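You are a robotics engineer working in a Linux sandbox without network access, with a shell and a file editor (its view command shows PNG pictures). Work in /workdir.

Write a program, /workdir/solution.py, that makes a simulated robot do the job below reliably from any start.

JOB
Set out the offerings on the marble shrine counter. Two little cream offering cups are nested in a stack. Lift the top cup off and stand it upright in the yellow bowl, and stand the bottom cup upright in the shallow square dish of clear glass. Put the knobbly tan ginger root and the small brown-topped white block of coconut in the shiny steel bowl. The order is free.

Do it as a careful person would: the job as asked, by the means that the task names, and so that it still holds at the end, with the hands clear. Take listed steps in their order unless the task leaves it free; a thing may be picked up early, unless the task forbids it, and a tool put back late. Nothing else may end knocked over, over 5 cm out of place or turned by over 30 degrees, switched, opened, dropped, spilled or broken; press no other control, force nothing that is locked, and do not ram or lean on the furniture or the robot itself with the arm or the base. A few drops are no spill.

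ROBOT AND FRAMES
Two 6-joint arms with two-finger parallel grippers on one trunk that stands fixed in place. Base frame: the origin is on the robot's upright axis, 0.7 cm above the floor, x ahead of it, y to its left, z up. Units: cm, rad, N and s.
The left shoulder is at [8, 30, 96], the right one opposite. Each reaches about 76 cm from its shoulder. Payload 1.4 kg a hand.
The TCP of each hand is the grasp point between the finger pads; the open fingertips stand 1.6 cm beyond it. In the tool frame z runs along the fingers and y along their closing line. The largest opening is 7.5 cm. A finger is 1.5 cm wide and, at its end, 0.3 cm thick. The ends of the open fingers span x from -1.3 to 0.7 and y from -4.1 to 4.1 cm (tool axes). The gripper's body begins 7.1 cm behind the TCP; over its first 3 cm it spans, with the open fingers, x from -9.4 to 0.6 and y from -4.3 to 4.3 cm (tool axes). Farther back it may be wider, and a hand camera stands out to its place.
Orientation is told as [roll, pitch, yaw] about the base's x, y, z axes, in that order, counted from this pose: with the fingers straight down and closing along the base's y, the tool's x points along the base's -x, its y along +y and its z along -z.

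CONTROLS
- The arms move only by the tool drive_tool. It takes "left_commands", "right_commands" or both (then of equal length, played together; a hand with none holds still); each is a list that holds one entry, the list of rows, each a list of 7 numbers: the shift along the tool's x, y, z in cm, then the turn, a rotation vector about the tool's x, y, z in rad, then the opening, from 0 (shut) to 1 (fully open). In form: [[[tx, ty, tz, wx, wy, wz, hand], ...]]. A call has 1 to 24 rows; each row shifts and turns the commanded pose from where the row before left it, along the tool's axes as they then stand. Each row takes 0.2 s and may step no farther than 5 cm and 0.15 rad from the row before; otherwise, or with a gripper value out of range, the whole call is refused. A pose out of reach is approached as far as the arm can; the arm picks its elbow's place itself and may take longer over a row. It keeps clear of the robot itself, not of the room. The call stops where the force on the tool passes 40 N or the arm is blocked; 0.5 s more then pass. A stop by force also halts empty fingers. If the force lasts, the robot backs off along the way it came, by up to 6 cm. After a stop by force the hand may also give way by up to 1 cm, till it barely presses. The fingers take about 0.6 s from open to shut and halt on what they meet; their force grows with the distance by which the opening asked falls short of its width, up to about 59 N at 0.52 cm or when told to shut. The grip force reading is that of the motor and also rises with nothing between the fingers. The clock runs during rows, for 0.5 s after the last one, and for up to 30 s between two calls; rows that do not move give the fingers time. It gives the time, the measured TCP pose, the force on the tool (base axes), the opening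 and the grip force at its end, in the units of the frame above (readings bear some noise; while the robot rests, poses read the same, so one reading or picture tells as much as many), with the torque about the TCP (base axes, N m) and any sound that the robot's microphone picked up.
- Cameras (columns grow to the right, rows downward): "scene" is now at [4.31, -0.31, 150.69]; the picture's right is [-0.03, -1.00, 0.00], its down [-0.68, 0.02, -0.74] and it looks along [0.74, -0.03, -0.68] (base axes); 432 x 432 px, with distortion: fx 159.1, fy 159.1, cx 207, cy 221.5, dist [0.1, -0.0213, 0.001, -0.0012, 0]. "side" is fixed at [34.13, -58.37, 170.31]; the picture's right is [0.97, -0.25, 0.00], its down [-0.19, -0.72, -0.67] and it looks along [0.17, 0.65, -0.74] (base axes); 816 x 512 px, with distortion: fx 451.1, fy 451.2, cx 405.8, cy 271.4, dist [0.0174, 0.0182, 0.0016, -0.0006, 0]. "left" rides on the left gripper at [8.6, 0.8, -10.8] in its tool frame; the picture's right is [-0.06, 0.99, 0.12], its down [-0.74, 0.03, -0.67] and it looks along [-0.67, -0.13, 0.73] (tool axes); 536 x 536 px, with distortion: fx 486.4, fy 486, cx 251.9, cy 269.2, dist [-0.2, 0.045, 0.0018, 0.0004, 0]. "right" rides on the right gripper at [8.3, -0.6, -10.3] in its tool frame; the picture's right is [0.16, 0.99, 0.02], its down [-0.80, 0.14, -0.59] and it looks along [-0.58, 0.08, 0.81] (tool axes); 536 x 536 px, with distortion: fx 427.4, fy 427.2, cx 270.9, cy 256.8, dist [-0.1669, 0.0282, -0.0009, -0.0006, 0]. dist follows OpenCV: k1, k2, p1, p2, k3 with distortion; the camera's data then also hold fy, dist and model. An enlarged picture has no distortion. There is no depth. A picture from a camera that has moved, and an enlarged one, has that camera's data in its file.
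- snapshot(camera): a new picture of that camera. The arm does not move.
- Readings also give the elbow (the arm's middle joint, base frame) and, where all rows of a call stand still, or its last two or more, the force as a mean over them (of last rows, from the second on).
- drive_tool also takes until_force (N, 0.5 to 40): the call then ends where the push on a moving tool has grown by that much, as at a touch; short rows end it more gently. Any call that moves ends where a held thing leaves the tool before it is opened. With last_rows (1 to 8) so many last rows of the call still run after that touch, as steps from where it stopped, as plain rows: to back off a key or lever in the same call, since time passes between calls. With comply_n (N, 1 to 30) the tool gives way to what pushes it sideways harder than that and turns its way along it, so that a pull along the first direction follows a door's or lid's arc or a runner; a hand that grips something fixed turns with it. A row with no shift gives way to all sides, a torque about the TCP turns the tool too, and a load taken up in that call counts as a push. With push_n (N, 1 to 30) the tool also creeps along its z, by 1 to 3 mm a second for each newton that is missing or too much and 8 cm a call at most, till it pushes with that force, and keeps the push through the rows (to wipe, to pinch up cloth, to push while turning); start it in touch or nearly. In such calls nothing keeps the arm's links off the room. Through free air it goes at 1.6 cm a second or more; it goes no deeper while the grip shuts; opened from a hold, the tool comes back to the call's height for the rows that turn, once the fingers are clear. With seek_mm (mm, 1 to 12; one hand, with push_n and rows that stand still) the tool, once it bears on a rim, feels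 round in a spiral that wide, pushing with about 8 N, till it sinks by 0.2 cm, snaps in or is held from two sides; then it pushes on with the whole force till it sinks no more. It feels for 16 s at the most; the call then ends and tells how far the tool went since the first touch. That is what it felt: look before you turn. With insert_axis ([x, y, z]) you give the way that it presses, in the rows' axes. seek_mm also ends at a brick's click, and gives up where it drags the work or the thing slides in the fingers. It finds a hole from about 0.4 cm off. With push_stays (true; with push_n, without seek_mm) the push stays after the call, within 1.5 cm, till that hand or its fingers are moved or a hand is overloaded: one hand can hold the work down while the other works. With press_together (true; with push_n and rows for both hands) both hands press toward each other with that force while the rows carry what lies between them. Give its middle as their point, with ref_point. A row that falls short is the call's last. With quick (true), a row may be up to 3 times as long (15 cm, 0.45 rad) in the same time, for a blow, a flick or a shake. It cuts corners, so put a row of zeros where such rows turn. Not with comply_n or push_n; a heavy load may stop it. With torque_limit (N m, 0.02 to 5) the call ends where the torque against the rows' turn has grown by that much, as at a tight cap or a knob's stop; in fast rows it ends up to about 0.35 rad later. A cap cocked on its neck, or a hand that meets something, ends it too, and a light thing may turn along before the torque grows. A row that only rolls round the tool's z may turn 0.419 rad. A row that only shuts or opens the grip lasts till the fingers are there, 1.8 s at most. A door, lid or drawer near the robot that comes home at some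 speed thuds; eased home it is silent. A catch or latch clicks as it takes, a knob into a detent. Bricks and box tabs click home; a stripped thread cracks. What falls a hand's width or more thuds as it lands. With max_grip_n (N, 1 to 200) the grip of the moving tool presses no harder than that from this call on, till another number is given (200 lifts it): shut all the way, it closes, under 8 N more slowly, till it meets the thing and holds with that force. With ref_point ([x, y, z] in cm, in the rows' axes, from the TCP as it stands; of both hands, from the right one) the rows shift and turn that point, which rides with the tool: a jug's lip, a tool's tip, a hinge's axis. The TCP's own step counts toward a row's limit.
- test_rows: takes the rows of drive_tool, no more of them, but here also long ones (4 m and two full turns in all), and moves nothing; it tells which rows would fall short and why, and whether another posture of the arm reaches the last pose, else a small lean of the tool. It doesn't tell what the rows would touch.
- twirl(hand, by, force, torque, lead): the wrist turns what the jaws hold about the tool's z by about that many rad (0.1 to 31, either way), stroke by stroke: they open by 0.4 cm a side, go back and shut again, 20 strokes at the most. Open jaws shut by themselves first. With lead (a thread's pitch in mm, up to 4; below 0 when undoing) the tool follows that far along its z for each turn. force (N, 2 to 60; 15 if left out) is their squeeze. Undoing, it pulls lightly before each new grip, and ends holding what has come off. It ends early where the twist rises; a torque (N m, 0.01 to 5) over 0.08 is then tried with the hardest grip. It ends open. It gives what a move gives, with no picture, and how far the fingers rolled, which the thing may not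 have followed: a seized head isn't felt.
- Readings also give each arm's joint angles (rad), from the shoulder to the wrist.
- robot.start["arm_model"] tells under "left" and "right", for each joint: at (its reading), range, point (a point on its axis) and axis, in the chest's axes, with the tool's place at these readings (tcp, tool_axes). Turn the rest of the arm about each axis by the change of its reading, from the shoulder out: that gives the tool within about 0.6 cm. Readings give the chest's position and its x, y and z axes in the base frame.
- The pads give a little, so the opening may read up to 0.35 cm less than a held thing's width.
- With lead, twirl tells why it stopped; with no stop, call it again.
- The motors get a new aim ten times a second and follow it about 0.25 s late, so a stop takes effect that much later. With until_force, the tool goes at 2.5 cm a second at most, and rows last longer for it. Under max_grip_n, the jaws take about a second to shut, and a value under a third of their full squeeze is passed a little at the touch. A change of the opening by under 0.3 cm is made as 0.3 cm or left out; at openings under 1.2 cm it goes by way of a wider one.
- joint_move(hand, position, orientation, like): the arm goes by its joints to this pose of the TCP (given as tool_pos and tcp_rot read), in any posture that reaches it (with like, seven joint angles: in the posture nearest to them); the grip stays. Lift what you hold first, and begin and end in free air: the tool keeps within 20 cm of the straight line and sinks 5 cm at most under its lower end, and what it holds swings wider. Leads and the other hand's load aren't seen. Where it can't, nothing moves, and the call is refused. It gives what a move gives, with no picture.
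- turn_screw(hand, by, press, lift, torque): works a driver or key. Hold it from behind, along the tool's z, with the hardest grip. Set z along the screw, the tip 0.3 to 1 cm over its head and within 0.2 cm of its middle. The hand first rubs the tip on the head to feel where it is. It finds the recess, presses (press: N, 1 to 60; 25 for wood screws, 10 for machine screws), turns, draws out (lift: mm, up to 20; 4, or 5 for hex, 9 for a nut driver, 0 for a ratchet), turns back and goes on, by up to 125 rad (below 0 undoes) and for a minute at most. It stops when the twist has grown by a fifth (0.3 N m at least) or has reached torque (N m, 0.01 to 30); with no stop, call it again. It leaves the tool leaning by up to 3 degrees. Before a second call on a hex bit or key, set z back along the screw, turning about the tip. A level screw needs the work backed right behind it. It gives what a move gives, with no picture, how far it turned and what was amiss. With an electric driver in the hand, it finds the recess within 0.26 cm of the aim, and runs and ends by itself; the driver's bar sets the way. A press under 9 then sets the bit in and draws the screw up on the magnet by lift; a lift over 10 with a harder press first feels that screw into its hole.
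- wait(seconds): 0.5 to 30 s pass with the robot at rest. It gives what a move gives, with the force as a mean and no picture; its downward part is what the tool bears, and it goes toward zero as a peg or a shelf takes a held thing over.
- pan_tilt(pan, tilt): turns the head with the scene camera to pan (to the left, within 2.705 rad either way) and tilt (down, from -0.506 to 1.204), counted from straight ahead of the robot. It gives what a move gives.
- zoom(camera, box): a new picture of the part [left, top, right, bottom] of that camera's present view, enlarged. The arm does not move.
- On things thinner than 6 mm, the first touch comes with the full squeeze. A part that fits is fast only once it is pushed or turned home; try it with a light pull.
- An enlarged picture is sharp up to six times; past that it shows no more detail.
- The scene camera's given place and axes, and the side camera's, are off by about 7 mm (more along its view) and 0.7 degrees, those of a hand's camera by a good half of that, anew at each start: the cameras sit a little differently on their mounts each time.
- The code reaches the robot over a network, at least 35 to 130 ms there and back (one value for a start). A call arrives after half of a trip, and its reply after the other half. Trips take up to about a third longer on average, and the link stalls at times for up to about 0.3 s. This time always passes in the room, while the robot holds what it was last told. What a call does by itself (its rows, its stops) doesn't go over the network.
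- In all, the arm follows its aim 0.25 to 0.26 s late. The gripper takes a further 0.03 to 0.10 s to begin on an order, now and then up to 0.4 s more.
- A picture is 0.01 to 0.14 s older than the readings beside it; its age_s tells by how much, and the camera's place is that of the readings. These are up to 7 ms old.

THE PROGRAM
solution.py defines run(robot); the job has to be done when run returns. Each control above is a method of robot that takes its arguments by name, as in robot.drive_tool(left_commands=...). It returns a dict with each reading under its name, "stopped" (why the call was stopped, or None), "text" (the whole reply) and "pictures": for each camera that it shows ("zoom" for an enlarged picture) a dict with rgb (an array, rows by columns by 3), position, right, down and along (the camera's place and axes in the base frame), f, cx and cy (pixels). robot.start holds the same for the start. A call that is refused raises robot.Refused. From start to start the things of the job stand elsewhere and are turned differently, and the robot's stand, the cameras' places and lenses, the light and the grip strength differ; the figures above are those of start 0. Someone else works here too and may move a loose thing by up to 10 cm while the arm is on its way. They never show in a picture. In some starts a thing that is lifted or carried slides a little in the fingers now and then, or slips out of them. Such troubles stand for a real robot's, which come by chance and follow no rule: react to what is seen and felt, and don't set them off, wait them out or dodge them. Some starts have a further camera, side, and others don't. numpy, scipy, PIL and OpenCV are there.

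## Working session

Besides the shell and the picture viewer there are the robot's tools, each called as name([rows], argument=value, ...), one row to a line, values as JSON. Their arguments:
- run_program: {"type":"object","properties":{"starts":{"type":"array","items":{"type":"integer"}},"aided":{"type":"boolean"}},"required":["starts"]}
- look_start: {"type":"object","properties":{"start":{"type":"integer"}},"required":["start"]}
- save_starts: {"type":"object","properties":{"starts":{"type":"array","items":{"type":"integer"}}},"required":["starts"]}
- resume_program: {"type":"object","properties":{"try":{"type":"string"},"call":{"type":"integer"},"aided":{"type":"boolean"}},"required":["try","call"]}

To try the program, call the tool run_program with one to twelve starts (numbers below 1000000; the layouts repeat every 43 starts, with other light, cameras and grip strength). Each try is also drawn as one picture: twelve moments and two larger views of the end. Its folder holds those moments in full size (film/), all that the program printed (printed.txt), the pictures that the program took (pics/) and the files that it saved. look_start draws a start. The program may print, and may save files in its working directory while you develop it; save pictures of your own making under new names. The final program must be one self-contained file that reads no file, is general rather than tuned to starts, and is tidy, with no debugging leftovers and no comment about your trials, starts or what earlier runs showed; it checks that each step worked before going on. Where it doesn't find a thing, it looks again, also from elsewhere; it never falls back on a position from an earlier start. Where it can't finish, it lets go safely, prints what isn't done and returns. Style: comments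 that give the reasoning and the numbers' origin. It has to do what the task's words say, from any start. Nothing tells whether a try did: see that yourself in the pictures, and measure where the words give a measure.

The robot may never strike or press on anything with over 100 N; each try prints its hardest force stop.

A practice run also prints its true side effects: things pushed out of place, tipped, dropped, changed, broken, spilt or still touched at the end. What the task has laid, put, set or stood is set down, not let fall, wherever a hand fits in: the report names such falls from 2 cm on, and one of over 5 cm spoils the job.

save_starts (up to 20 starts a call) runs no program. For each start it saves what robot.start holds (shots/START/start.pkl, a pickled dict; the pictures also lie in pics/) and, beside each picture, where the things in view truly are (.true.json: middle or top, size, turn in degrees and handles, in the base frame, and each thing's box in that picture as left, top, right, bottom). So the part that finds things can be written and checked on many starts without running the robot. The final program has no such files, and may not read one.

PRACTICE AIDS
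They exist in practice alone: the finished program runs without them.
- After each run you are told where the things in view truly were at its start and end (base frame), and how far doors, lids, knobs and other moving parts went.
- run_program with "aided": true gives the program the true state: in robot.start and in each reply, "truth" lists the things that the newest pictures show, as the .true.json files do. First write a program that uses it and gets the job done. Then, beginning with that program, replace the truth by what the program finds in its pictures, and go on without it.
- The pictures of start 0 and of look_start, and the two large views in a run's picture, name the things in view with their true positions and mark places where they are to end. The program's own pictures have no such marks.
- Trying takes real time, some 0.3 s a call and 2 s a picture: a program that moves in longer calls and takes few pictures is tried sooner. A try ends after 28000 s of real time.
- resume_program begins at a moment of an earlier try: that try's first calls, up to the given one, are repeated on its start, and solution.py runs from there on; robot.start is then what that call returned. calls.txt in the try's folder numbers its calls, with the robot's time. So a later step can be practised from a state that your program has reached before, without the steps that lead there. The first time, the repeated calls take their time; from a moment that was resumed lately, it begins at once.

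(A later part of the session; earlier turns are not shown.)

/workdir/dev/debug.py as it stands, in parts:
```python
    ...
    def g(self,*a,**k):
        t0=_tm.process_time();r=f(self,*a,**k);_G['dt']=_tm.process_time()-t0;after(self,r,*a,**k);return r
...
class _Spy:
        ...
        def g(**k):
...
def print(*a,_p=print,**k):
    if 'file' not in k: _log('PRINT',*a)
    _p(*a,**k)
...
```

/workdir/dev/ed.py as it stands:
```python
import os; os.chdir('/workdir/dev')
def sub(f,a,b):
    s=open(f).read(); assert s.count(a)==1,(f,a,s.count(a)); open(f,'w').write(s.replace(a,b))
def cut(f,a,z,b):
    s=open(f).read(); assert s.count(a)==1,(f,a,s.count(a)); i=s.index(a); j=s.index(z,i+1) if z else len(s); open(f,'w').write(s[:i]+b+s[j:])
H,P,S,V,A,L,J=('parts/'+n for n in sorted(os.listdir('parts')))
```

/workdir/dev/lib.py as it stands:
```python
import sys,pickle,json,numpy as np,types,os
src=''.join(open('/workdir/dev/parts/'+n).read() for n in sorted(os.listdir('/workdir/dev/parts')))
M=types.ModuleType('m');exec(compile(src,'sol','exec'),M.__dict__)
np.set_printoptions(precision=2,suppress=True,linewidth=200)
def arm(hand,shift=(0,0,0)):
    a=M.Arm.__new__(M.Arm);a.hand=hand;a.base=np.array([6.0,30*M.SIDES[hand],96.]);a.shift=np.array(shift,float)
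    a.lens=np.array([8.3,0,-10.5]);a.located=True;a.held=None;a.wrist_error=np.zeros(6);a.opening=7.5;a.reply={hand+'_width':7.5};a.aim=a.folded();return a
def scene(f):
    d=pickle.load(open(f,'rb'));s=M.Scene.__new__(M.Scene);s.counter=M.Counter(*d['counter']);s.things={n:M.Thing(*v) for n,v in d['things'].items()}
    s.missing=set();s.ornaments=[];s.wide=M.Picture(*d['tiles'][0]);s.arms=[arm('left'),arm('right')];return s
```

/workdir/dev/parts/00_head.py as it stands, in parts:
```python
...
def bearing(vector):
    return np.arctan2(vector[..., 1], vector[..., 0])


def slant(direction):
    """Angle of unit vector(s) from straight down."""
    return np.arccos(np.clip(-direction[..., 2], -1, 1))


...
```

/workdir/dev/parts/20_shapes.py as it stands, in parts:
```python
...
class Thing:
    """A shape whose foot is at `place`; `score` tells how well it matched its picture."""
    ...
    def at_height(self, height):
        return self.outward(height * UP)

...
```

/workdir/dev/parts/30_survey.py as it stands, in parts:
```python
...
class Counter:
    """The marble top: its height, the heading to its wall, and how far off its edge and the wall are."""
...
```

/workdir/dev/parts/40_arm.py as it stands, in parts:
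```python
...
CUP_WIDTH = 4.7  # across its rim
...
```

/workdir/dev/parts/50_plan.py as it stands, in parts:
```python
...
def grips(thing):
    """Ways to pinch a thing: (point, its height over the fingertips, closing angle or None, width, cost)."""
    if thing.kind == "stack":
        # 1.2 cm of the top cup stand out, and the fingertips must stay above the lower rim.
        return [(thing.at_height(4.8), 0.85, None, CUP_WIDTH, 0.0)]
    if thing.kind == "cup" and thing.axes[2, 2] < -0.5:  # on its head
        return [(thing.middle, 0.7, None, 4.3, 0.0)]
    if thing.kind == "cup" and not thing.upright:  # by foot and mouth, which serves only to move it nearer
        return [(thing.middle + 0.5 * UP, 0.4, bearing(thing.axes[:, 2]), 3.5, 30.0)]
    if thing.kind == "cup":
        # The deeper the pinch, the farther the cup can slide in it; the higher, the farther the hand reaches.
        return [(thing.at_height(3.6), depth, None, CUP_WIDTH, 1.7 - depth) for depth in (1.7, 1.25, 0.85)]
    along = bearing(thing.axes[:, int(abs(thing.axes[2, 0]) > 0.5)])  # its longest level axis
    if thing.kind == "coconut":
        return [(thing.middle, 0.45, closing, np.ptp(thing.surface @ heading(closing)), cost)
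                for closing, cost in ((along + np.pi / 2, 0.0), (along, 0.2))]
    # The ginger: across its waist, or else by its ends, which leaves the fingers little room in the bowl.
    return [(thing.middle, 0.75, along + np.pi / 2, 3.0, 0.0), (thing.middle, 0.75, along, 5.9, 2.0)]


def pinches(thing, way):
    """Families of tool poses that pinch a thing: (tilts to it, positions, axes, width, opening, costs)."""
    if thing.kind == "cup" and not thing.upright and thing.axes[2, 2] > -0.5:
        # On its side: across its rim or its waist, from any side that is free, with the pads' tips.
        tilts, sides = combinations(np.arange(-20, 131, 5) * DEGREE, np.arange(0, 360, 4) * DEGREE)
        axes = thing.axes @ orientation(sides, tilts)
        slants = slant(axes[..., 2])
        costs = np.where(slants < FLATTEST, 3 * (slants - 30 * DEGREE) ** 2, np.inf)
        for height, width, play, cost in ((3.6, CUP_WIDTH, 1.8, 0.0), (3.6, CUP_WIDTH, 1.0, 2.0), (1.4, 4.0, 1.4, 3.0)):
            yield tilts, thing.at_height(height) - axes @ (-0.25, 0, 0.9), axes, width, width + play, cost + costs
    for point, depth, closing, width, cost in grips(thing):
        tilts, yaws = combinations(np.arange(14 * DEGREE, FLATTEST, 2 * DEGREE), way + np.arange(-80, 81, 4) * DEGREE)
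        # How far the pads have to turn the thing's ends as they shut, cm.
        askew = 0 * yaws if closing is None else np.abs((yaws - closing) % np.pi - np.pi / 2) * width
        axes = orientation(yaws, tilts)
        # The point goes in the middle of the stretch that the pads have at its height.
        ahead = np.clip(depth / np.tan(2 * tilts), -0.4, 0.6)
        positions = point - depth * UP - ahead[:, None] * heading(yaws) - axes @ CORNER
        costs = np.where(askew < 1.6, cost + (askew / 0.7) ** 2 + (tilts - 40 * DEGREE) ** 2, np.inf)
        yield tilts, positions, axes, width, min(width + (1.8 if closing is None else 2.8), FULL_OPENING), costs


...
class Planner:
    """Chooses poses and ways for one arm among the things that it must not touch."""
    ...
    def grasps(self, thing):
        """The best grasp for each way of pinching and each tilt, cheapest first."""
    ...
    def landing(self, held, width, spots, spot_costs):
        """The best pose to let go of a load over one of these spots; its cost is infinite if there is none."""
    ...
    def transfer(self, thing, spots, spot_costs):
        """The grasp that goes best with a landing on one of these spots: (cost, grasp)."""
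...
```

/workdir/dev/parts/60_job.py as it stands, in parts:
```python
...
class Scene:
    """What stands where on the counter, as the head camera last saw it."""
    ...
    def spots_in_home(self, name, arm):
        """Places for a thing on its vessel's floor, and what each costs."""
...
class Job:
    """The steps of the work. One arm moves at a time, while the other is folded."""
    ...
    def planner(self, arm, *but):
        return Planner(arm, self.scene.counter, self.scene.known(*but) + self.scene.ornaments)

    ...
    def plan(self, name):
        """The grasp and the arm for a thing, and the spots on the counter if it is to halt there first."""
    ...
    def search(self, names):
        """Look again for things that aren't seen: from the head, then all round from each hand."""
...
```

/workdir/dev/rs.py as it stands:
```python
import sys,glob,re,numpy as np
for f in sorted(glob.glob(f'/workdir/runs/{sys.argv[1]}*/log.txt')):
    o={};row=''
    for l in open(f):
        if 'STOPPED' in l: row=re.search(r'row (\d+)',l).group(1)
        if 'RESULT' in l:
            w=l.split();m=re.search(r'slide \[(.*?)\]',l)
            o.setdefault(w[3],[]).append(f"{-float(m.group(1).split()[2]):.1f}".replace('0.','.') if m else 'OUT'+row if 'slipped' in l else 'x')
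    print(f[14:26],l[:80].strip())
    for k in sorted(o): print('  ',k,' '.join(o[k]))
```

run_program(starts=[27,116,97,17,19], aided=true)

```text
start 27: the program ran to its end; ended at 68 s after 37 calls; force stops 0; side effects: offering cup was let fall 3 cm into its place; picture: runs/053_start27/film.png
truly, at the start (base frame, cm): offering cup middle [38.9, 11.1, 98.8], turned -180.0 degrees; yellow dish middle [41.1, -5.5, 98.8], turned 60.0 degrees; offering cup middle [38.9, 11.1, 97.6], turned -180.0 degrees; glass ashtray middle [37.1, -22.7, 97.0], turned 167.0 degrees; fresh ginger root middle [49.1, 54.7, 96.9], turned -67.0 degrees; weighing bowl middle [52.3, 16.2, 98.6], turned -90.0 degrees; dried coconut piece middle [49.0, 41.5, 96.6], turned 33.0 degrees; offering vase middle [41.9, -60.9, 104.7], turned 127.0 degrees; pagoda ornament middle [58.2, 49.3, 107.4], turned -180.0 degrees; pagoda ornament middle [56.6, -38.0, 114.8], turned 139.0 degrees; incense bowl middle [42.6, 67.3, 100.3], turned -176.0 degrees; pagoda ornament middle [59.1, -70.7, 119.5], turned -180.0 degrees; pagoda ornament middle [56.7, -16.7, 110.9], turned -150.0 degrees
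truly, at the end (base frame, cm): offering cup middle [38.8, 11.2, 98.9], turned -177.0 degrees; yellow dish middle [41.1, -5.5, 98.8], turned 60.0 degrees; offering cup middle [38.8, 11.2, 97.6], turned -179.0 degrees; glass ashtray middle [37.1, -22.7, 97.0], turned 167.0 degrees; fresh ginger root middle [49.1, 54.7, 96.9], turned -67.0 degrees; weighing bowl middle [52.3, 16.2, 98.6], turned -90.0 degrees; dried coconut piece middle [49.0, 41.5, 96.6], turned 33.0 degrees; pagoda ornament middle [56.7, -16.7, 110.9], turned -150.0 degrees
Moving the top cup: the load slipped out of the left hand.

start 116: the program ran to its end; ended at 1302 s after 1174 calls; force stops 0; side effects: none; picture: runs/053_start116/film.png
truly, at the start (base frame, cm): offering cup middle [56.6, -9.3, 97.2], turned 175.0 degrees; yellow dish middle [54.1, -28.7, 97.2], turned -20.0 degrees; offering cup middle [56.6, -9.3, 96.0], turned 175.0 degrees; glass ashtray middle [54.0, -42.9, 95.4], turned 84.0 degrees; fresh ginger root middle [53.7, 20.0, 95.3], turned -174.0 degrees; weighing bowl middle [71.2, 5.0, 97.0], turned -85.0 degrees; dried coconut piece middle [63.5, 25.0, 95.0], turned 2.0 degrees; incense bowl middle [65.5, 47.9, 98.7], turned 146.0 degrees; pagoda ornament middle [77.2, 30.4, 105.7], turned -178.0 degrees; pagoda ornament middle [68.2, -32.4, 108.4], turned -155.0 degrees
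truly, at the end (base frame, cm): offering cup middle [54.0, -28.7, 96.4], turned 154.0 degrees; yellow dish middle [54.1, -28.7, 97.2], turned -20.0 degrees; offering cup middle [54.1, -43.2, 96.8], turned 20.0 degrees; glass ashtray middle [54.0, -42.9, 95.4], turned 84.0 degrees; fresh ginger root middle [53.7, 20.0, 95.3], turned -174.0 degrees; weighing bowl middle [71.2, 5.0, 97.0], turned -85.0 degrees; dried coconut piece middle [63.5, 25.0, 95.0], turned 2.0 degrees; pagoda ornament middle [68.2, -32.4, 108.4], turned -155.0 degrees; pagoda ornament middle [67.9, -57.8, 115.6], turned 150.0 degrees; offering vase middle [53.8, -82.3, 103.3], turned 143.0 degrees

start 97: the program ran to its end; ended at 1285 s after 1208 calls; force stops 0; side effects: none; picture: runs/053_start97/film.png
truly, at the start (base frame, cm): offering cup middle [62.1, 1.3, 98.3], turned 176.0 degrees; yellow dish middle [73.9, -6.5, 98.4], turned -37.0 degrees; offering cup middle [62.1, 1.3, 97.1], turned 176.0 degrees; glass ashtray middle [63.5, -27.3, 96.6], turned -23.0 degrees; fresh ginger root middle [66.7, 35.8, 96.4], turned 118.0 degrees; weighing bowl middle [68.9, 14.9, 98.1], turned 90.0 degrees; dried coconut piece middle [61.2, 43.9, 96.1], turned 61.0 degrees; pagoda ornament middle [75.0, -47.0, 114.1], turned -141.0 degrees; incense bowl middle [70.9, 56.4, 99.9], turned -154.0 degrees; pagoda ornament middle [80.7, -23.2, 110.7], turned -174.0 degrees; pagoda ornament middle [82.4, 35.9, 106.9], turned -161.0 degrees
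truly, at the end (base frame, cm): offering cup middle [73.4, -6.9, 97.5], turned 167.0 degrees; yellow dish middle [73.9, -6.6, 98.4], turned -37.0 degrees; offering cup middle [63.6, -27.0, 98.0], turned 147.0 degrees; glass ashtray middle [63.5, -27.3, 96.6], turned -23.0 degrees; fresh ginger root middle [66.7, 35.8, 96.4], turned 118.0 degrees; weighing bowl middle [68.9, 14.9, 98.1], turned 90.0 degrees; dried coconut piece middle [61.2, 43.9, 96.1], turned 61.0 degrees

start 17: the program ran to its end; ended at 1283 s after 1123 calls; force stops 0; side effects: none; picture: runs/053_start17/film.png
truly, at the start (base frame, cm): offering cup middle [53.5, -3.2, 98.6], turned 177.0 degrees; yellow dish middle [50.3, -15.1, 98.7], turned 7.0 degrees; offering cup middle [53.5, -3.2, 97.4], turned 177.0 degrees; glass ashtray middle [54.3, -32.3, 96.9], turned 111.0 degrees; fresh ginger root middle [59.7, 31.0, 96.7], turned -143.0 degrees; weighing bowl middle [68.5, 15.6, 98.4], turned 170.0 degrees; dried coconut piece middle [51.8, 35.3, 96.4], turned 138.0 degrees; incense bowl middle [60.3, 54.4, 100.2], turned 175.0 degrees; pagoda ornament middle [71.6, 32.2, 108.5], turned 155.0 degrees; pagoda ornament middle [72.6, -30.2, 110.8], turned -177.0 degrees
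truly, at the end (base frame, cm): offering cup middle [50.8, -15.2, 97.8], turned 165.0 degrees; yellow dish middle [50.3, -15.1, 98.7], turned 7.0 degrees; offering cup middle [51.5, 0.2, 97.4], turned -143.0 degrees; glass ashtray middle [54.3, -32.3, 96.9], turned 111.0 degrees; fresh ginger root middle [59.7, 31.0, 96.7], turned -143.0 degrees; weighing bowl middle [68.5, 15.6, 98.4], turned 170.0 degrees; dried coconut piece middle [51.8, 35.3, 96.4], turned 138.0 degrees; pagoda ornament middle [72.6, -30.2, 110.8], turned -177.0 degrees; pagoda ornament middle [71.6, 32.2, 108.5], turned 155.0 degrees

start 19: the program ran to its end; ended at 1285 s after 1166 calls; force stops 0; side effects: none; picture: runs/053_start19/film.png
truly, at the start (base frame, cm): offering cup middle [56.5, -1.1, 98.2], turned -174.0 degrees; yellow dish middle [65.2, -13.2, 98.3], turned -169.0 degrees; offering cup middle [56.5, -1.1, 97.0], turned -174.0 degrees; glass ashtray middle [64.6, -35.9, 96.5], turned 11.0 degrees; fresh ginger root middle [57.1, 42.1, 96.3], turned 168.0 degrees; weighing bowl middle [68.8, 16.5, 98.0], turned 10.0 degrees; dried coconut piece middle [55.4, 25.4, 96.0], turned -60.0 degrees; incense bowl middle [54.0, 57.1, 99.8], turned -169.0 degrees; pagoda ornament middle [76.6, -26.3, 110.1], turned 134.0 degrees; pagoda ornament middle [68.3, 36.5, 107.7], turned 178.0 degrees; pagoda ornament middle [77.1, -47.1, 115.9], turned 144.0 degrees
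truly, at the end (base frame, cm): offering cup middle [65.7, -13.2, 97.4], turned 172.0 degrees; yellow dish middle [65.2, -13.2, 98.3], turned -169.0 degrees; offering cup middle [56.0, -16.9, 97.0], turned 66.0 degrees; glass ashtray middle [64.6, -35.9, 96.5], turned 11.0 degrees; fresh ginger root middle [57.1, 42.1, 96.3], turned 168.0 degrees; weighing bowl middle [68.8, 16.5, 98.0], turned 10.0 degrees; dried coconut piece middle [55.4, 25.4, 96.0], turned -60.0 degrees; pagoda ornament middle [76.6, -26.3, 110.1], turned 134.0 degrees; pagoda ornament middle [77.1, -47.1, 115.9], turned 144.0 degrees
```

```bash
cd /workdir/runs; python3 ../dev/rs.py 053; grep -E "TRUTH|PRINT" 053*/log.txt | cut -c1-150 | head -20
```

```text
053_start116 1174 1301.9 end cpu 121.22 rss 398
   2.30 .8 -.1 -.2 .1 .1 .1 -.1 -.1 .2 .1 .2 .1 -.1 -.2 -.1 -.1 -.1
   2.90 -.1 .1 .0 -.0 .2 -.2 .1 -.2 .1 .4 -.3 -.0 -.1 -.1 .0 -.1 -.1 -.1 .1 -.1
053_start17/ 1123 1283.3 end cpu 143.20 rss 408
   2.30 -.1 .2 -.1 .3 -.0 .1 -.1 .1 .0 -.1 OUT5 .0 1.5 -.1 -.0 -.1 -.1 -.1 OUT5 .1
   2.90 .3 .0 -.2 .0 .0 -.3 .2 .2 1.3 .2 -.5 -.2 -.1 -.1 .3 .6
053_start19/ 1166 1285.3 end cpu 164.27 rss 421
   2.30 -.2 x x -.1 -.2 -.0 .0 .5 -.2 -.2 .1 .1 .3 .0 x .1 .1 -.1
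   2.90 x -.5 -.3 .5 -.2 .1 -.0 -.1 .1 .0 .4 .1 .1 .1 -.2 .1 -.2 -.1 .3 -.3
053_start27/ 37   67.4 end cpu 30.32 rss 397
053_start97/ 1208 1284.4 end cpu 175.66 rss 420
   2.30 .1 -.1 -.1 .1 .3 -.1 -.0 .4 .9 -.0 -.1 .2 .1 .2 x x -.1 -.0 .0 .1 x
   2.90 .0 x .0 .1 .2 -.1 -.1 .1 .1 .1 -.1 -.1 -.4 -.1 .2 x -.3 -.3 -.2
053_start27/log.txt: 30   63.3 PRINT Moving the top cup: the load slipped out of the left hand.
```

```bash
cd /workdir/dev; grep -h -B4 "RESULT .* the" ../runs/053_start{19,97}/log.txt | grep -v settle | cut -c1-150 | sed 's/|.*//' | head -48; cat > t11.py <<'E'
from lib import *
g0=M.grips
for vessel in ('yellow','glass'):
  for depth in (.85,1.7,2.3,2.6,2.9):
    M.grips=lambda t:[(t.at_height(3.6),depth,None,4.7,0.)]
    out=[]
    for D in (40,50,56,60,63,66,68,70,72):
        a=arm('right');C=M.Counter(95.3,0,35,90);sc=M.Scene.__new__(M.Scene)
        Y=M.Thing(vessel,[8+D,-30,C.z]);S=M.Thing('cup',[55,-10,C.z]);sc.things={vessel:Y}
        sp=sc.spots_in_home('top cup' if vessel=='yellow' else 'bottom cup',a);P=M.Planner(a,C,[Y]);c,g=P.transfer(S,*sp)
        if not g: out.append('none');continue
        L=P.landing(g.held,4.6,*sp)
        out.append(f"{D}: {L.fall:.1f} t{M.slant(L.axes[:,2])/M.DEGREE:.0f} c{c:.1f}")
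    print(vessel,depth,' | '.join(out))
E
python3 t11.py
```

```text
 93  133.3   glance 
 93  133.3 transfer right cup reach 58 0.60 grasp 0.13 yaw -15 tilt 42 4.70 0.1s
 95  136.1   look r reg [ 0.72 -0.33 -0.94] [ 0.4  -2.09  1.38]
 95  136.1   confirm bottom cup 0.29 [-0.11 -0.23 -0.33]
 95  136.1 RESULT 2.90 the bottom cup is no longer where it was
--
108  164.7   confirm bottom cup 0.62 [ 0.09  0.04 -0.17]
111  167.3   look r reg [ 0.53 -0.23 -0.46] [ 1.07 -1.76  2.03]
111  167.3   confirm bottom cup 0.27 [ 0.04 -0.02  0.05]
111  167.3 RESULT 2.30 the bottom cup is no longer where it was
--
124  196.2   confirm bottom cup 0.67 [ 0.13 -0.03 -0.16]
130  201.1   look r reg [ 0.57 -0.44 -0.35] [ 1.36 -1.79  2.18]
130  201.1   confirm bottom cup 0.25 [ 0.01  0.08 -0.01]
130  201.1 RESULT 2.30 the bottom cup is no longer where it was
--
876  978.3   confirm bottom cup 0.60 [ 0.11 -0.1  -0.18]
880  981.8   look r reg [ 0.59 -0.23 -0.43] [ 1.16 -1.95  1.96]
880  981.8   confirm bottom cup 0.29 [ 0.01  0.09 -0.01]
880  981.8 RESULT 2.30 the bottom cup is no longer where it was
--
223  258.5   glance 
223  258.5 transfer right cup reach 55 0.64 grasp 0.02 yaw 11 tilt 40 4.70 0.1s
225  261.2   look r reg [ 0.06  0.02 -1.08] [0.93 0.07 0.9 ]
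225  261.2   confirm bottom cup 0.30 [-0.37 -0.15 -0.25]
225  261.2 RESULT 2.90 the bottom cup is no longer where it was
--
913  950.5   glance 
913  950.5 transfer right cup reach 55 0.58 grasp 0.05 yaw 3 tilt 40 4.70 0.1s
915  953.2   look r reg [ 0.01 -0.07 -1.22] [ 0.66 -0.15  0.94]
915  953.2   confirm bottom cup 0.33 [-0.22  0.12 -0.2 ]
915  953.2 RESULT 2.90 the bottom cup is no longer where it was
--
985 1036.5   confirm bottom cup 0.49 [-0.12  0.05 -0.23]
989 1039.7   look r reg [ 0.57 -0.05 -0.95] [1.48 0.02 0.76]
989 1039.7   confirm bottom cup 0.29 [ 0.13 -0.06 -0.35]
989 1039.7 RESULT 2.30 the bottom cup is no longer where it was
--
1000 1064.1   glance 
1000 1064.1 transfer right cup reach 56 0.50 grasp 0.00 yaw 3 tilt 40 4.70 0.1s
1002 1066.8   look r reg [-0.01 -0.12 -1.11] [0.81 0.34 0.74]
1002 1066.8   confirm bottom cup 0.29 [-0.22 -0.09 -0.24]
1002 1066.8 RESULT 2.30 the bottom cup is no longer where it was
--
1199 1274.5   glance 
1199 1274.5 transfer right cup reach 55 0.50 grasp 0.00 yaw 3 tilt 40 4.70 0.1s
1201 1277.3   look r reg [ 0.08 -0.06 -1.1 ] [ 0.88 -0.21  1.08]
1201 1277.3   confirm bottom cup 0.31 [-0.42  0.16 -0.15]
yellow 0.85 40: 0.0 t40 c0.3 | 50: 0.0 t40 c0.3 | 56: 0.0 t42 c0.3 | 60: 0.0 t50 c0.9 | 63: 0.0 t54 c1.7 | 66: 0.4 t61 c4.5 | 68: 1.0 t64 c8.4 | 70: 1.2 t69 c12.0 | none
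yellow 1.7 40: 0.0 t30 c0.5 | 50: 0.0 t30 c0.5 | 56: 0.0 t40 c1.3 | 60: 0.4 t48 c3.6 | 63: 0.8 t54 c5.9 | 66: 1.0 t60 c9.0 | 68: 1.6 t65 c13.4 | 70: 2.0 t67 c17.6 | none
yellow 2.3 40: 0.0 t28 c1.2 | 50: 0.0 t28 c1.2 | 56: 0.2 t37 c3.8 | 60: 1.0 t48 c6.6 | 63: 1.4 t54 c9.1 | 66: 1.6 t60 c12.3 | 68: 2.0 t65 c16.4 | none | none
yellow 2.6 40: 0.0 t25 c2.0 | 50: 0.2 t28 c2.3 | 56: 0.6 t37 c5.7 | 60: 1.2 t47 c8.1 | 63: 1.6 t53 c10.6 | 66: 2.0 t61 c14.6 | 68: 2.6 t63 c19.1 | none | none
yellow 2.9 40: 0.4 t26 c3.7 | 50: 0.4 t27 c3.9 | 56: 1.0 t39 c7.2 | 60: 1.4 t47 c9.4 | 63: 1.8 t53 c12.3 | 66: 2.2 t61 c16.2 | 68: 2.8 t63 c21.1 | none | none
glass 0.85 40: 0.0 t40 c0.0 | 50: 0.0 t40 c0.0 | 56: 0.0 t40 c0.2 | 60: 0.0 t48 c0.3 | 63: 0.0 t54 c0.3 | 66: 0.0 t60 c0.9 | 68: 0.0 t63 c1.8 | 70: 0.0 t63 c3.8 | 72: 0.0 t66 c6.6
glass 1.7 40: 0.0 t40 c0.0 | 50: 0.0 t40 c0.0 | 56: 0.0 t40 c0.1 | 60: 0.0 t48 c0.2 | 63: 0.0 t54 c0.3 | 66: 0.0 t59 c1.2 | 68: 0.0 t61 c2.9 | 70: 0.0 t62 c5.3 | 72: 1.0 t67 c13.0
glass 2.3 40: 0.0 t40 c0.0 | 50: 0.0 t40 c0.0 | 56: 0.0 t40 c0.0 | 60: 0.0 t46 c0.3 | 63: 0.0 t52 c0.5 | 66: 0.0 t57 c1.7 | 68: 0.0 t60 c3.5 | 70: 0.0 t61 c7.0 | none
glass 2.6 40: 0.0 t40 c0.0 | 50: 0.0 t40 c0.0 | 56: 0.0 t40 c0.0 | 60: 0.0 t46 c0.3 | 63: 0.0 t52 c0.4 | 66: 0.0 t57 c2.0 | 68: 0.0 t57 c4.0 | 70: 0.2 t61 c8.2 | none
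glass 2.9 40: 0.0 t40 c0.1 | 50: 0.0 t40 c0.1 | 56: 0.0 t40 c0.1 | 60: 0.0 t46 c0.3 | 63: 0.0 t52 c0.7 | 66: 0.0 t55 c2.2 | 68: 0.0 t58 c4.5 | 70: 0.6 t61 c10.4 | none
```

```bash
cd /workdir/dev; grep -h "RESULT.*slide" ../runs/053*/log.txt | python3 -c "
import sys,re,numpy as np
for l in sys.stdin:
    v=np.array(re.search(r'slide \[(.*?)\]',l).group(1).split(),float)
    if np.linalg.norm(v)>.55: print(l[:75])
"; cat > /tmp/e.py <<'E'
from ed import *
sub(L,'''    if thing.kind == "cup" and thing.axes[2, 2] < -0.5:  # on its head
        return [(thing.middle, 0.7, None, 4.3, 0.0)]
''','''    if thing.kind == "cup" and thing.axes[2, 2] < -0.5:  # on its head: by its waist or, in a bowl, by its foot
        return [(thing.middle, 0.7, None, 4.3, 0.0), (thing.at_height(0.5), 0.7, None, 3.4, 3.0)]
''')
cut(L,'''        # The deeper the pinch''','    along = bearing(thing.axes','''        # The deeper the pinch, the farther the cup can slide in it before it is lost; so a shallow one is
        # taken only where the hand wouldn't otherwise reach, or would have to let go a centimetre higher.
        return [(thing.at_height(3.6), depth, None, CUP_WIDTH, cost)
                for depth, cost in ((2.9, 0.0), (2.3, 1.5), (1.7, 6.0), (0.85, 7.5))]
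''')
sub(L,'''        for height, width, play, cost in ((3.6, CUP_WIDTH, 1.8, 0.0), (3.6, CUP_WIDTH, 1.0, 2.0), (1.4, 4.0, 1.4, 3.0)):
''','''        for height, width, play, cost in ((3.6, CUP_WIDTH, 1.8, 0), (3.6, CUP_WIDTH, 1.0, 2), (1.4, 4.0, 1.4, 3)):
''')
E
PYTHONPATH=. python3 /tmp/e.py; cat > t12.py <<'E'
from lib import *
import glob
f=sorted(glob.glob('/workdir/runs/045_start156/tiles*.pkl'))[-1]
s=scene(f);j=M.Job.__new__(M.Job);j.scene=s;j.arms=s.arms;n='top cup';t=s.things[n];print(t.place,t.axes[:,2],s.things['yellow'].place)
for a in s.arms:
    print(a.hand,[(round(g.cost,1),round(M.slant(g.axes[:,2])/M.DEGREE),g.width) for g in j.planner(a,n).grasps(t)])
g,a,h=j.plan(n);print(g.cost,a.hand,h);L=j.planner(a,n).landing(g.held,g.width,*h);print(L.cost,L.fall,M.slant(L.axes[:,2])/M.DEGREE,M.slant(-L.axes@g.held.axes[:,2])/M.DEGREE)
E
python3 t12.py
```

```text
 88  139.2 RESULT 2.30 slide [-0.05 -0.11 -0.85] 0.51 [(54.0, -28.7, 96.4, 
574  658.8 RESULT 2.90 slide [ 0.23  0.1  -1.32] 0.54 [(50.8, -15.2, 97.8, 
796  908.0 RESULT 2.30 slide [-0.   -0.04 -1.47] 0.69 [(50.8, -15.2, 97.8, 
1096 1252.5 RESULT 2.90 slide [-0.02 -0.03 -0.55] 0.56 [(50.8, -15.2, 97.8,
759  796.6 RESULT 2.30 slide [ 0.17  0.17 -0.87] 0.49 [(73.4, -6.9, 97.5, 0
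1112 1189.6 RESULT 2.30 slide [ 0.69  0.1  -0.04] 0.62 [(73.4, -6.9, 97.5, 
[ 41.55  -5.29 101.13] [ 0. -0. -1.] [40.87 -5.08 96.81]
left [(np.float64(4.3), 34, 3.4), (np.float64(4.3), 36, 3.4), (np.float64(4.4), 28, 3.4), (np.float64(4.4), 26, 3.4), (np.float64(4.4), 38, 3.4), (np.float64(4.4), 32, 3.4), (np.float64(4.5), 40, 3.4), (np.float64(4.5), 30, 3.4), (np.float64(4.5), 42, 3.4), (np.float64(4.6), 44, 3.4), (np.float64(4.7), 24, 3.4), (np.float64(4.9), 46, 3.4), (np.float64(5.1), 48, 3.4), (np.float64(5.6), 50, 3.4)]
right [(np.float64(3.3), 16, 3.4), (np.float64(3.4), 18, 3.4), (np.float64(3.6), 20, 3.4), (np.float64(3.8), 22, 3.4), (np.float64(4.0), 24, 3.4), (np.float64(4.2), 26, 3.4), (np.float64(4.4), 34, 3.4), (np.float64(4.4), 36, 3.4), (np.float64(4.4), 28, 3.4), (np.float64(4.5), 32, 3.4), (np.float64(4.5), 38, 3.4), (np.float64(4.6), 30, 3.4), (np.float64(4.6), 40, 3.4), (np.float64(4.6), 42, 3.4), (np.float64(4.7), 44, 3.4), (np.float64(5.0), 46, 3.4), (np.float64(5.2), 48, 3.4), (np.float64(5.7), 50, 3.4)]
4.644664876193026 right (array([[ 37.57, -37.49,  96.81],
       [ 40.07, -37.44,  96.81],
       [ 52.47, -32.18,  96.81],
       [ 52.52, -34.68,  96.81]]), array([0.43, 0.46, 0.57, 0.58]))
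36.215485398850305 0.0 59.99999999999999 105.72057033370679
```

```bash
cd /workdir/dev && sh build.sh && wc -l ../solution.py parts/*.py && cat build.sh && python3 -c "import ast;ast.parse(open('/workdir/solution.py').read())"
```

```text
1823 ../solution.py
  1823 ../solution.py
    97 parts/00_head.py
   118 parts/10_picture.py
   280 parts/20_shapes.py
   267 parts/30_survey.py
   310 parts/40_arm.py
   216 parts/50_plan.py
   440 parts/60_job.py
  3551 total
#!/bin/sh
cd /workdir/dev
if [ "$1" = final ]; then cat parts/*.py > ../solution.py; else cat parts/*.py debug.py $1 > ../solution.py; fi
python3 -m py_compile ../solution.py && wc -l ../solution.py; rm -rf ../__pycache__
```

run_program(starts=[156,27], aided=true)

```text
start 156: the program ran to its end; ended at 233 s after 165 calls; force stops 0; side effects: none; picture: runs/054_start156/film.png
truly, at the start (base frame, cm): offering cup middle [38.9, 11.1, 98.8], turned -180.0 degrees; yellow dish middle [41.1, -5.5, 98.8], turned 60.0 degrees; offering cup middle [38.9, 11.1, 97.6], turned -180.0 degrees; glass ashtray middle [37.1, -22.7, 97.0], turned 167.0 degrees; fresh ginger root middle [49.1, 54.7, 96.9], turned -67.0 degrees; weighing bowl middle [52.3, 16.2, 98.6], turned -90.0 degrees; dried coconut piece middle [49.0, 41.5, 96.6], turned 33.0 degrees; offering vase middle [41.9, -60.9, 104.7], turned 127.0 degrees; pagoda ornament middle [58.2, 49.3, 107.4], turned -180.0 degrees; pagoda ornament middle [56.6, -38.0, 114.8], turned 139.0 degrees; incense bowl middle [42.6, 67.3, 100.3], turned -176.0 degrees; pagoda ornament middle [59.1, -70.7, 119.5], turned -180.0 degrees; pagoda ornament middle [56.7, -16.7, 110.9], turned -150.0 degrees
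truly, at the end (base frame, cm): offering cup middle [41.1, -5.7, 98.0], turned 166.0 degrees; yellow dish middle [41.1, -5.5, 98.8], turned 60.0 degrees; offering cup middle [37.4, -22.7, 98.4], turned 143.0 degrees; glass ashtray middle [37.1, -22.7, 97.0], turned 167.0 degrees; fresh ginger root middle [52.1, 18.2, 97.5], turned -156.0 degrees; weighing bowl middle [52.3, 16.1, 98.6], turned -90.0 degrees; dried coconut piece middle [53.2, 15.6, 97.0], turned 19.0 degrees; pagoda ornament middle [56.7, -16.7, 110.9], turned -150.0 degrees

start 27: the program ran to its end; ended at 236 s after 158 calls; force stops 0; side effects: incense bowl tipped; incense bowl was pushed out of place; picture: runs/054_start27/film.png
truly, at the start (base frame, cm): offering cup middle [38.9, 11.1, 98.8], turned -180.0 degrees; yellow dish middle [41.1, -5.5, 98.8], turned 60.0 degrees; offering cup middle [38.9, 11.1, 97.6], turned -180.0 degrees; glass ashtray middle [37.1, -22.7, 97.0], turned 167.0 degrees; fresh ginger root middle [49.1, 54.7, 96.9], turned -67.0 degrees; weighing bowl middle [52.3, 16.2, 98.6], turned -90.0 degrees; dried coconut piece middle [49.0, 41.5, 96.6], turned 33.0 degrees; offering vase middle [41.9, -60.9, 104.7], turned 127.0 degrees; pagoda ornament middle [58.2, 49.3, 107.4], turned -180.0 degrees; pagoda ornament middle [56.6, -38.0, 114.8], turned 139.0 degrees; incense bowl middle [42.6, 67.3, 100.3], turned -176.0 degrees; pagoda ornament middle [59.1, -70.7, 119.5], turned -180.0 degrees; pagoda ornament middle [56.7, -16.7, 110.9], turned -150.0 degrees
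truly, at the end (base frame, cm): offering cup middle [41.2, -5.4, 98.0], turned 166.0 degrees; yellow dish middle [41.1, -5.5, 98.8], turned 60.0 degrees; offering cup middle [37.0, -22.8, 98.4], turned 142.0 degrees; glass ashtray middle [37.1, -22.7, 97.0], turned 167.0 degrees; fresh ginger root middle [51.5, 15.9, 97.3], turned 4.0 degrees; weighing bowl middle [52.3, 16.2, 98.6], turned -90.0 degrees; dried coconut piece middle [54.0, 17.3, 98.1], turned 30.0 degrees; pagoda ornament middle [56.7, -16.7, 110.9], turned -150.0 degrees
```

View /workdir/runs/054_start27/film.png

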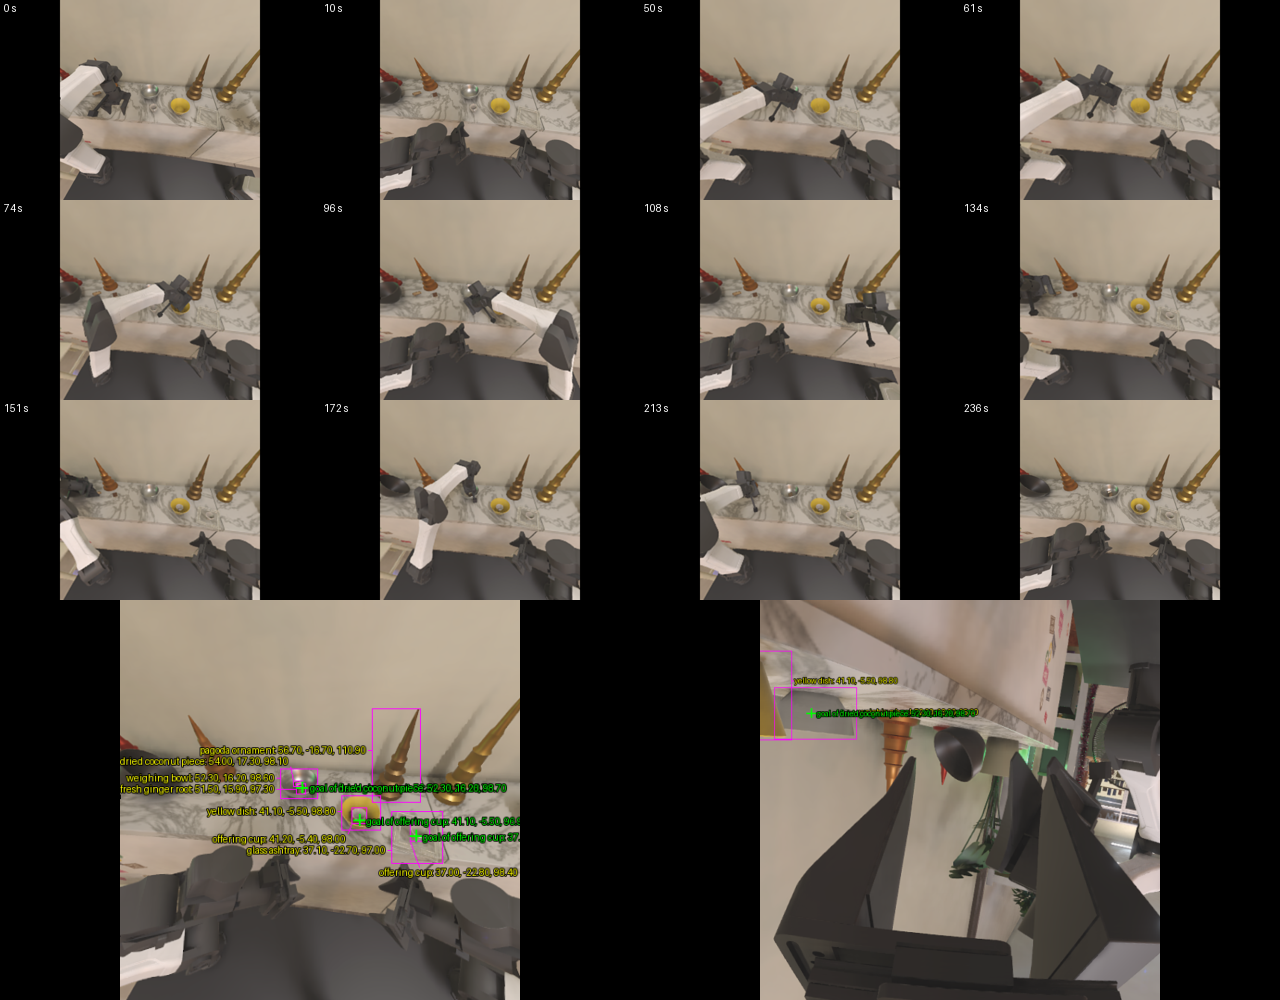

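```bash
cd /workdir/runs/054_start27; cat printed.txt | cut -c1-200; grep -v truth log.txt | cut -c1-220 | tail -80; ls film
```

```text
 56   88.9   look r reg [-0.83  0.35  1.  ] [ 0.46  0.18 -2.25]
 56   88.9   confirm bottom cup 0.57 [-0.02  0.   -0.03]
 57   88.9   glance |yel 40.4,-5.1 1.57 |ste 51.6,16.7 1.34 |gla 36.4,-22.1 1.25 |gin 48.3,55.6 1.52 |coc 48.4,42.3 1.34 |top 40.2,-5.0 1.47H |bot 38.2,11.5 0.57 0.4s
 57   88.9 transfer right cup reach 51 0.05 grasp 0.03 yaw 52 tilt 40 4.70 0.1s
 59   91.7   look r reg [-0.81  0.33  0.98] [ 0.51  0.06 -2.25]
 59   91.7   confirm bottom cup 0.70 [-0.01 -0.   -0.02]
 60   93.6   settle [-0.   -0.11  0.05] trim [0 0 0 0 0 0] F [1.6, 2.6, 1.1]
 61   93.6   look r reg [-0.71  0.27  0.98] [ 0.58  0.2  -2.26]
 61   93.6   confirm bottom cup 0.61 [ 0.02  0.06 -0.02]
 62   95.8   grip 0.00 -> 4.59 27.30
 64   97.4   look r reg [-0.77  0.25  1.01] [ 0.51  0.05 -2.21] held [-0.84  0.02  0.94] lean 0 0.75
 64   97.4   landing 0.46 yaw 15 tilt 39 fall 0.00 total 0.00 0.0s
 66  101.5   look r NOREG [-0.77  0.25  1.01] [ 0.51  0.05 -2.21] held [-0.83  0.01  0.97] lean 1 0.57
 66  101.5   confirm glass 0.48 [-0.04 -0.55 -0.19]
 68  103.1   look r NOREG [-0.77  0.25  1.19] [ 0.51  0.05 -2.21] held [-0.89  0.04  1.  ] lean 1 0.53
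 68  103.1   confirm glass 0.51 [-0.05 -0.06 -0.1 ]
 68  103.1   landing 0.46 yaw 14 tilt 39 fall 0.00 total 0.00 0.0s
 69  104.5   settle [-0.18  0.05 -0.18] trim [0 0 0 0 0 0] F [2.8, 2.1, 2.6]
 77  109.8   touch [ 0.15  0.07 -0.42] [(41.2, -5.4, 98.0, 0), (37.0, -22.8, 98.4, 1)]
 78  110.8   grip 4.39 -> 4.59 16.60
 79  112.3   grip 4.71 -> 4.72 0.40
 80  113.2   grip 5.04 -> 5.02 0.10
 81  114.4   grip 5.70 -> 5.71 0.10
 88  119.5 survey |yel 40.4,-5.1 1.58 |ste 51.6,16.7 1.32 |gla 36.4,-22.1 1.21 |gin 48.3,55.6 1.52 |coc 48.4,42.3 1.34 |top 40.3,-5.0 1.48H |bot 36.3,-22.2 1.30H 6.1s
 88  119.5 transfer left ginger reach 47 5.81 grasp 2.66 yaw 23 tilt 42 5.90 2.9s
 88  119.5 transfer right ginger reach 94 none 0.0s
 91  134.9   look l reg [-0.3   0.62  1.  ] [ 2.28  0.41 -1.59]
 91  134.9   confirm ginger 0.97 [-0.07 -0.03  0.04]
 92  134.9   glance |yel 40.4,-5.1 1.58 |ste 51.6,16.7 1.32 |gla 36.4,-22.1 1.21 |gin 48.3,55.6 0.97 |coc 48.4,42.3 1.34 |top 40.3,-5.0 1.48H |bot 36.3,-22.2 1.30H 0.4s
 92  134.9 transfer left ginger reach 47 5.80 grasp 4.44 yaw -41 tilt 50 3.00 3.3s
 94  143.7   look l reg [-0.02  2.3   1.13] [ 3.11 -0.85 -1.61]
 94  143.7   confirm ginger 0.70 [0.04 0.15 0.07]
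101  150.0   settle [-0.31  0.18 -0.05] trim [ 8 16 -3 10 22 -1] F [0.8, 0.5, 0.9]
102  150.0   look l reg [-0.16  1.63  0.81] [ 2.29 -1.12 -1.35]
102  150.0   confirm ginger 0.70 [-0.03 -0.01 -0.03]
105  152.8   settle [-0.07  0.01 -0.01] trim [ 3 19 -7 11  1 -1] F [-2.3, -3.1, 1.1]
106  152.8   look l reg [-0.33  1.81  0.84] [ 2.06 -1.21 -1.51]
106  152.8   confirm ginger 0.73 [-0.01  0.03  0.01]
107  155.6   grip 0.00 -> 2.71 26.90
109  157.4   look l reg [-0.17  1.67  0.72] [ 2.07 -1.29 -1.52] held [-0.05 -0.    1.14] lean 2 0.73
109  157.4   landing 1.33 yaw 29 tilt 36 fall 0.00 total 0.63 0.1s
112  165.0   look l reg [0.53 0.04 0.93] [ 3.38  0.87 -1.24] held [-0.02 -0.12  1.12] lean 14 0.72
112  165.0   confirm steel 0.65 [ 0.05  0.03 -0.06]
114  167.3   look l reg [0.22 0.22 1.01] [ 2.66  0.6  -0.3 ] held [-0.01 -0.18  1.13] lean 15 0.54
114  167.3   confirm steel 0.65 [-0.02  0.05 -0.11]
114  167.3   landing 1.21 yaw 29 tilt 24 fall 0.00 total 0.53 0.1s
117  171.4   settle [-0.02 -0.01 -0.34] trim [ 1  6 -8  5 -3 -2] F [-1.1, 0.0, -2.0]
118  172.3   settle [-0.1  -0.03 -0.16] trim [ 1  6 -8  5 -3 -2] F [7.0, -2.5, 4.1]
119  173.3   grip 2.51 -> 2.71 11.80
120  174.8   grip 2.83 -> 2.81 0.10
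121  175.7   grip 3.16 -> 3.20 0.10
122  176.9   grip 3.71 -> 3.70 0.00
129  184.0 survey |yel 40.4,-5.1 1.57 |ste 51.6,16.7 1.36 |gla 36.4,-22.1 1.23 |gin 50.8,16.2 1.30H |coc 48.4,42.3 1.34 |top 40.2,-5.0 1.48H |bot 36.3,-22.2 1.31H 9.8s
129  184.0 transfer left coconut reach 42 4.25 grasp 0.67 yaw 32 tilt 48 2.84 2.8s
129  184.0 transfer right coconut reach 82 none 0.0s
131  201.7   look l reg [0.   0.39 1.03] [ 2.5   0.28 -0.93]
131  201.7   confirm coconut 0.71 [ 0.02  0.04 -0.01]
132  201.7   glance |yel 40.4,-5.1 1.57 |ste 51.6,16.7 1.36 |gla 36.4,-22.1 1.23 |gin 50.8,16.2 1.30H |coc 48.4,42.4 0.71 |top 40.2,-5.0 1.48H |bot 36.3,-22.2 1.31H 0.3s
132  201.7 transfer left coconut reach 42 4.24 grasp 0.67 yaw 32 tilt 50 2.84 2.8s
134  207.5   look l reg [0.03 0.5  1.03] [ 2.61  0.34 -1.02]
134  207.5   confirm coconut 0.72 [-0.05 -0.01  0.02]
136  209.9   settle [ 0.01  0.04 -0.  ] trim [  3   1   7 -13   1  -1] F [0.2, -1.0, 1.3]
137  209.9   look l reg [-0.02  0.49  1.01] [ 2.64  0.28 -0.98]
137  209.9   confirm coconut 0.65 [-0.01 -0.01  0.07]
138  212.6   grip 0.00 -> 2.81 27.20
140  214.2   look l reg [0.04 0.56 0.93] [ 2.67  0.23 -0.97] held [0.14 0.03 1.02] lean 1 0.65
140  214.2   landing 3.63 yaw 29 tilt 36 fall 0.00 total 2.03 0.1s
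142  218.0   look l reg [0.5  0.07 0.97] [ 3.23  0.87 -1.05] held [0.2  0.11 0.93] lean 14 0.66
142  218.0   confirm steel 0.66 [ 0.03  0.05 -0.09]
144  220.2   look l reg [0.66 0.13 1.04] [ 3.13  0.89 -0.9 ] held [0.26 0.14 0.85] lean 13 0.65
144  220.2   confirm steel 0.61 [ 0.21  0.05 -0.16]
144  220.2   landing 3.36 yaw 29 tilt 30 fall 0.00 total 1.97 0.1s
145  222.0   settle [0.1  0.08 0.13] trim [  3   1   7 -13   1  -1] F [-1.0, 0.1, 0.6]
147  223.8   settle [ 0.   -0.15 -0.01] trim [ 1 -7  2 -7 -1  1] F [4.4, -1.1, 0.2]
148  224.7   grip 2.61 -> 2.81 12.50
149  226.2   grip 2.93 -> 2.90 0.00
150  227.1   grip 3.26 -> 3.23 0.10
151  228.1   grip 3.81 -> 3.83 0.00
158  235.3 survey |yel 40.4,-5.1 1.57 |ste 51.7,16.7 1.32 |gla 36.4,-22.1 1.24 |gin 50.8,16.2 1.30H |coc 53.5,17.8 0.65H |top 40.2,-5.0 1.48H |bot 36.2,-22.2 1.31H 21.2s
158  235.3 end cpu 89.52 rss 412
00_0s.png
01_10s.png
02_50s.png
03_61s.png
04_74s.png
05_96s.png
06_108s.png
07_134s.png
08_151s.png
09_172s.png
10_213s.png
11_236s.png
```

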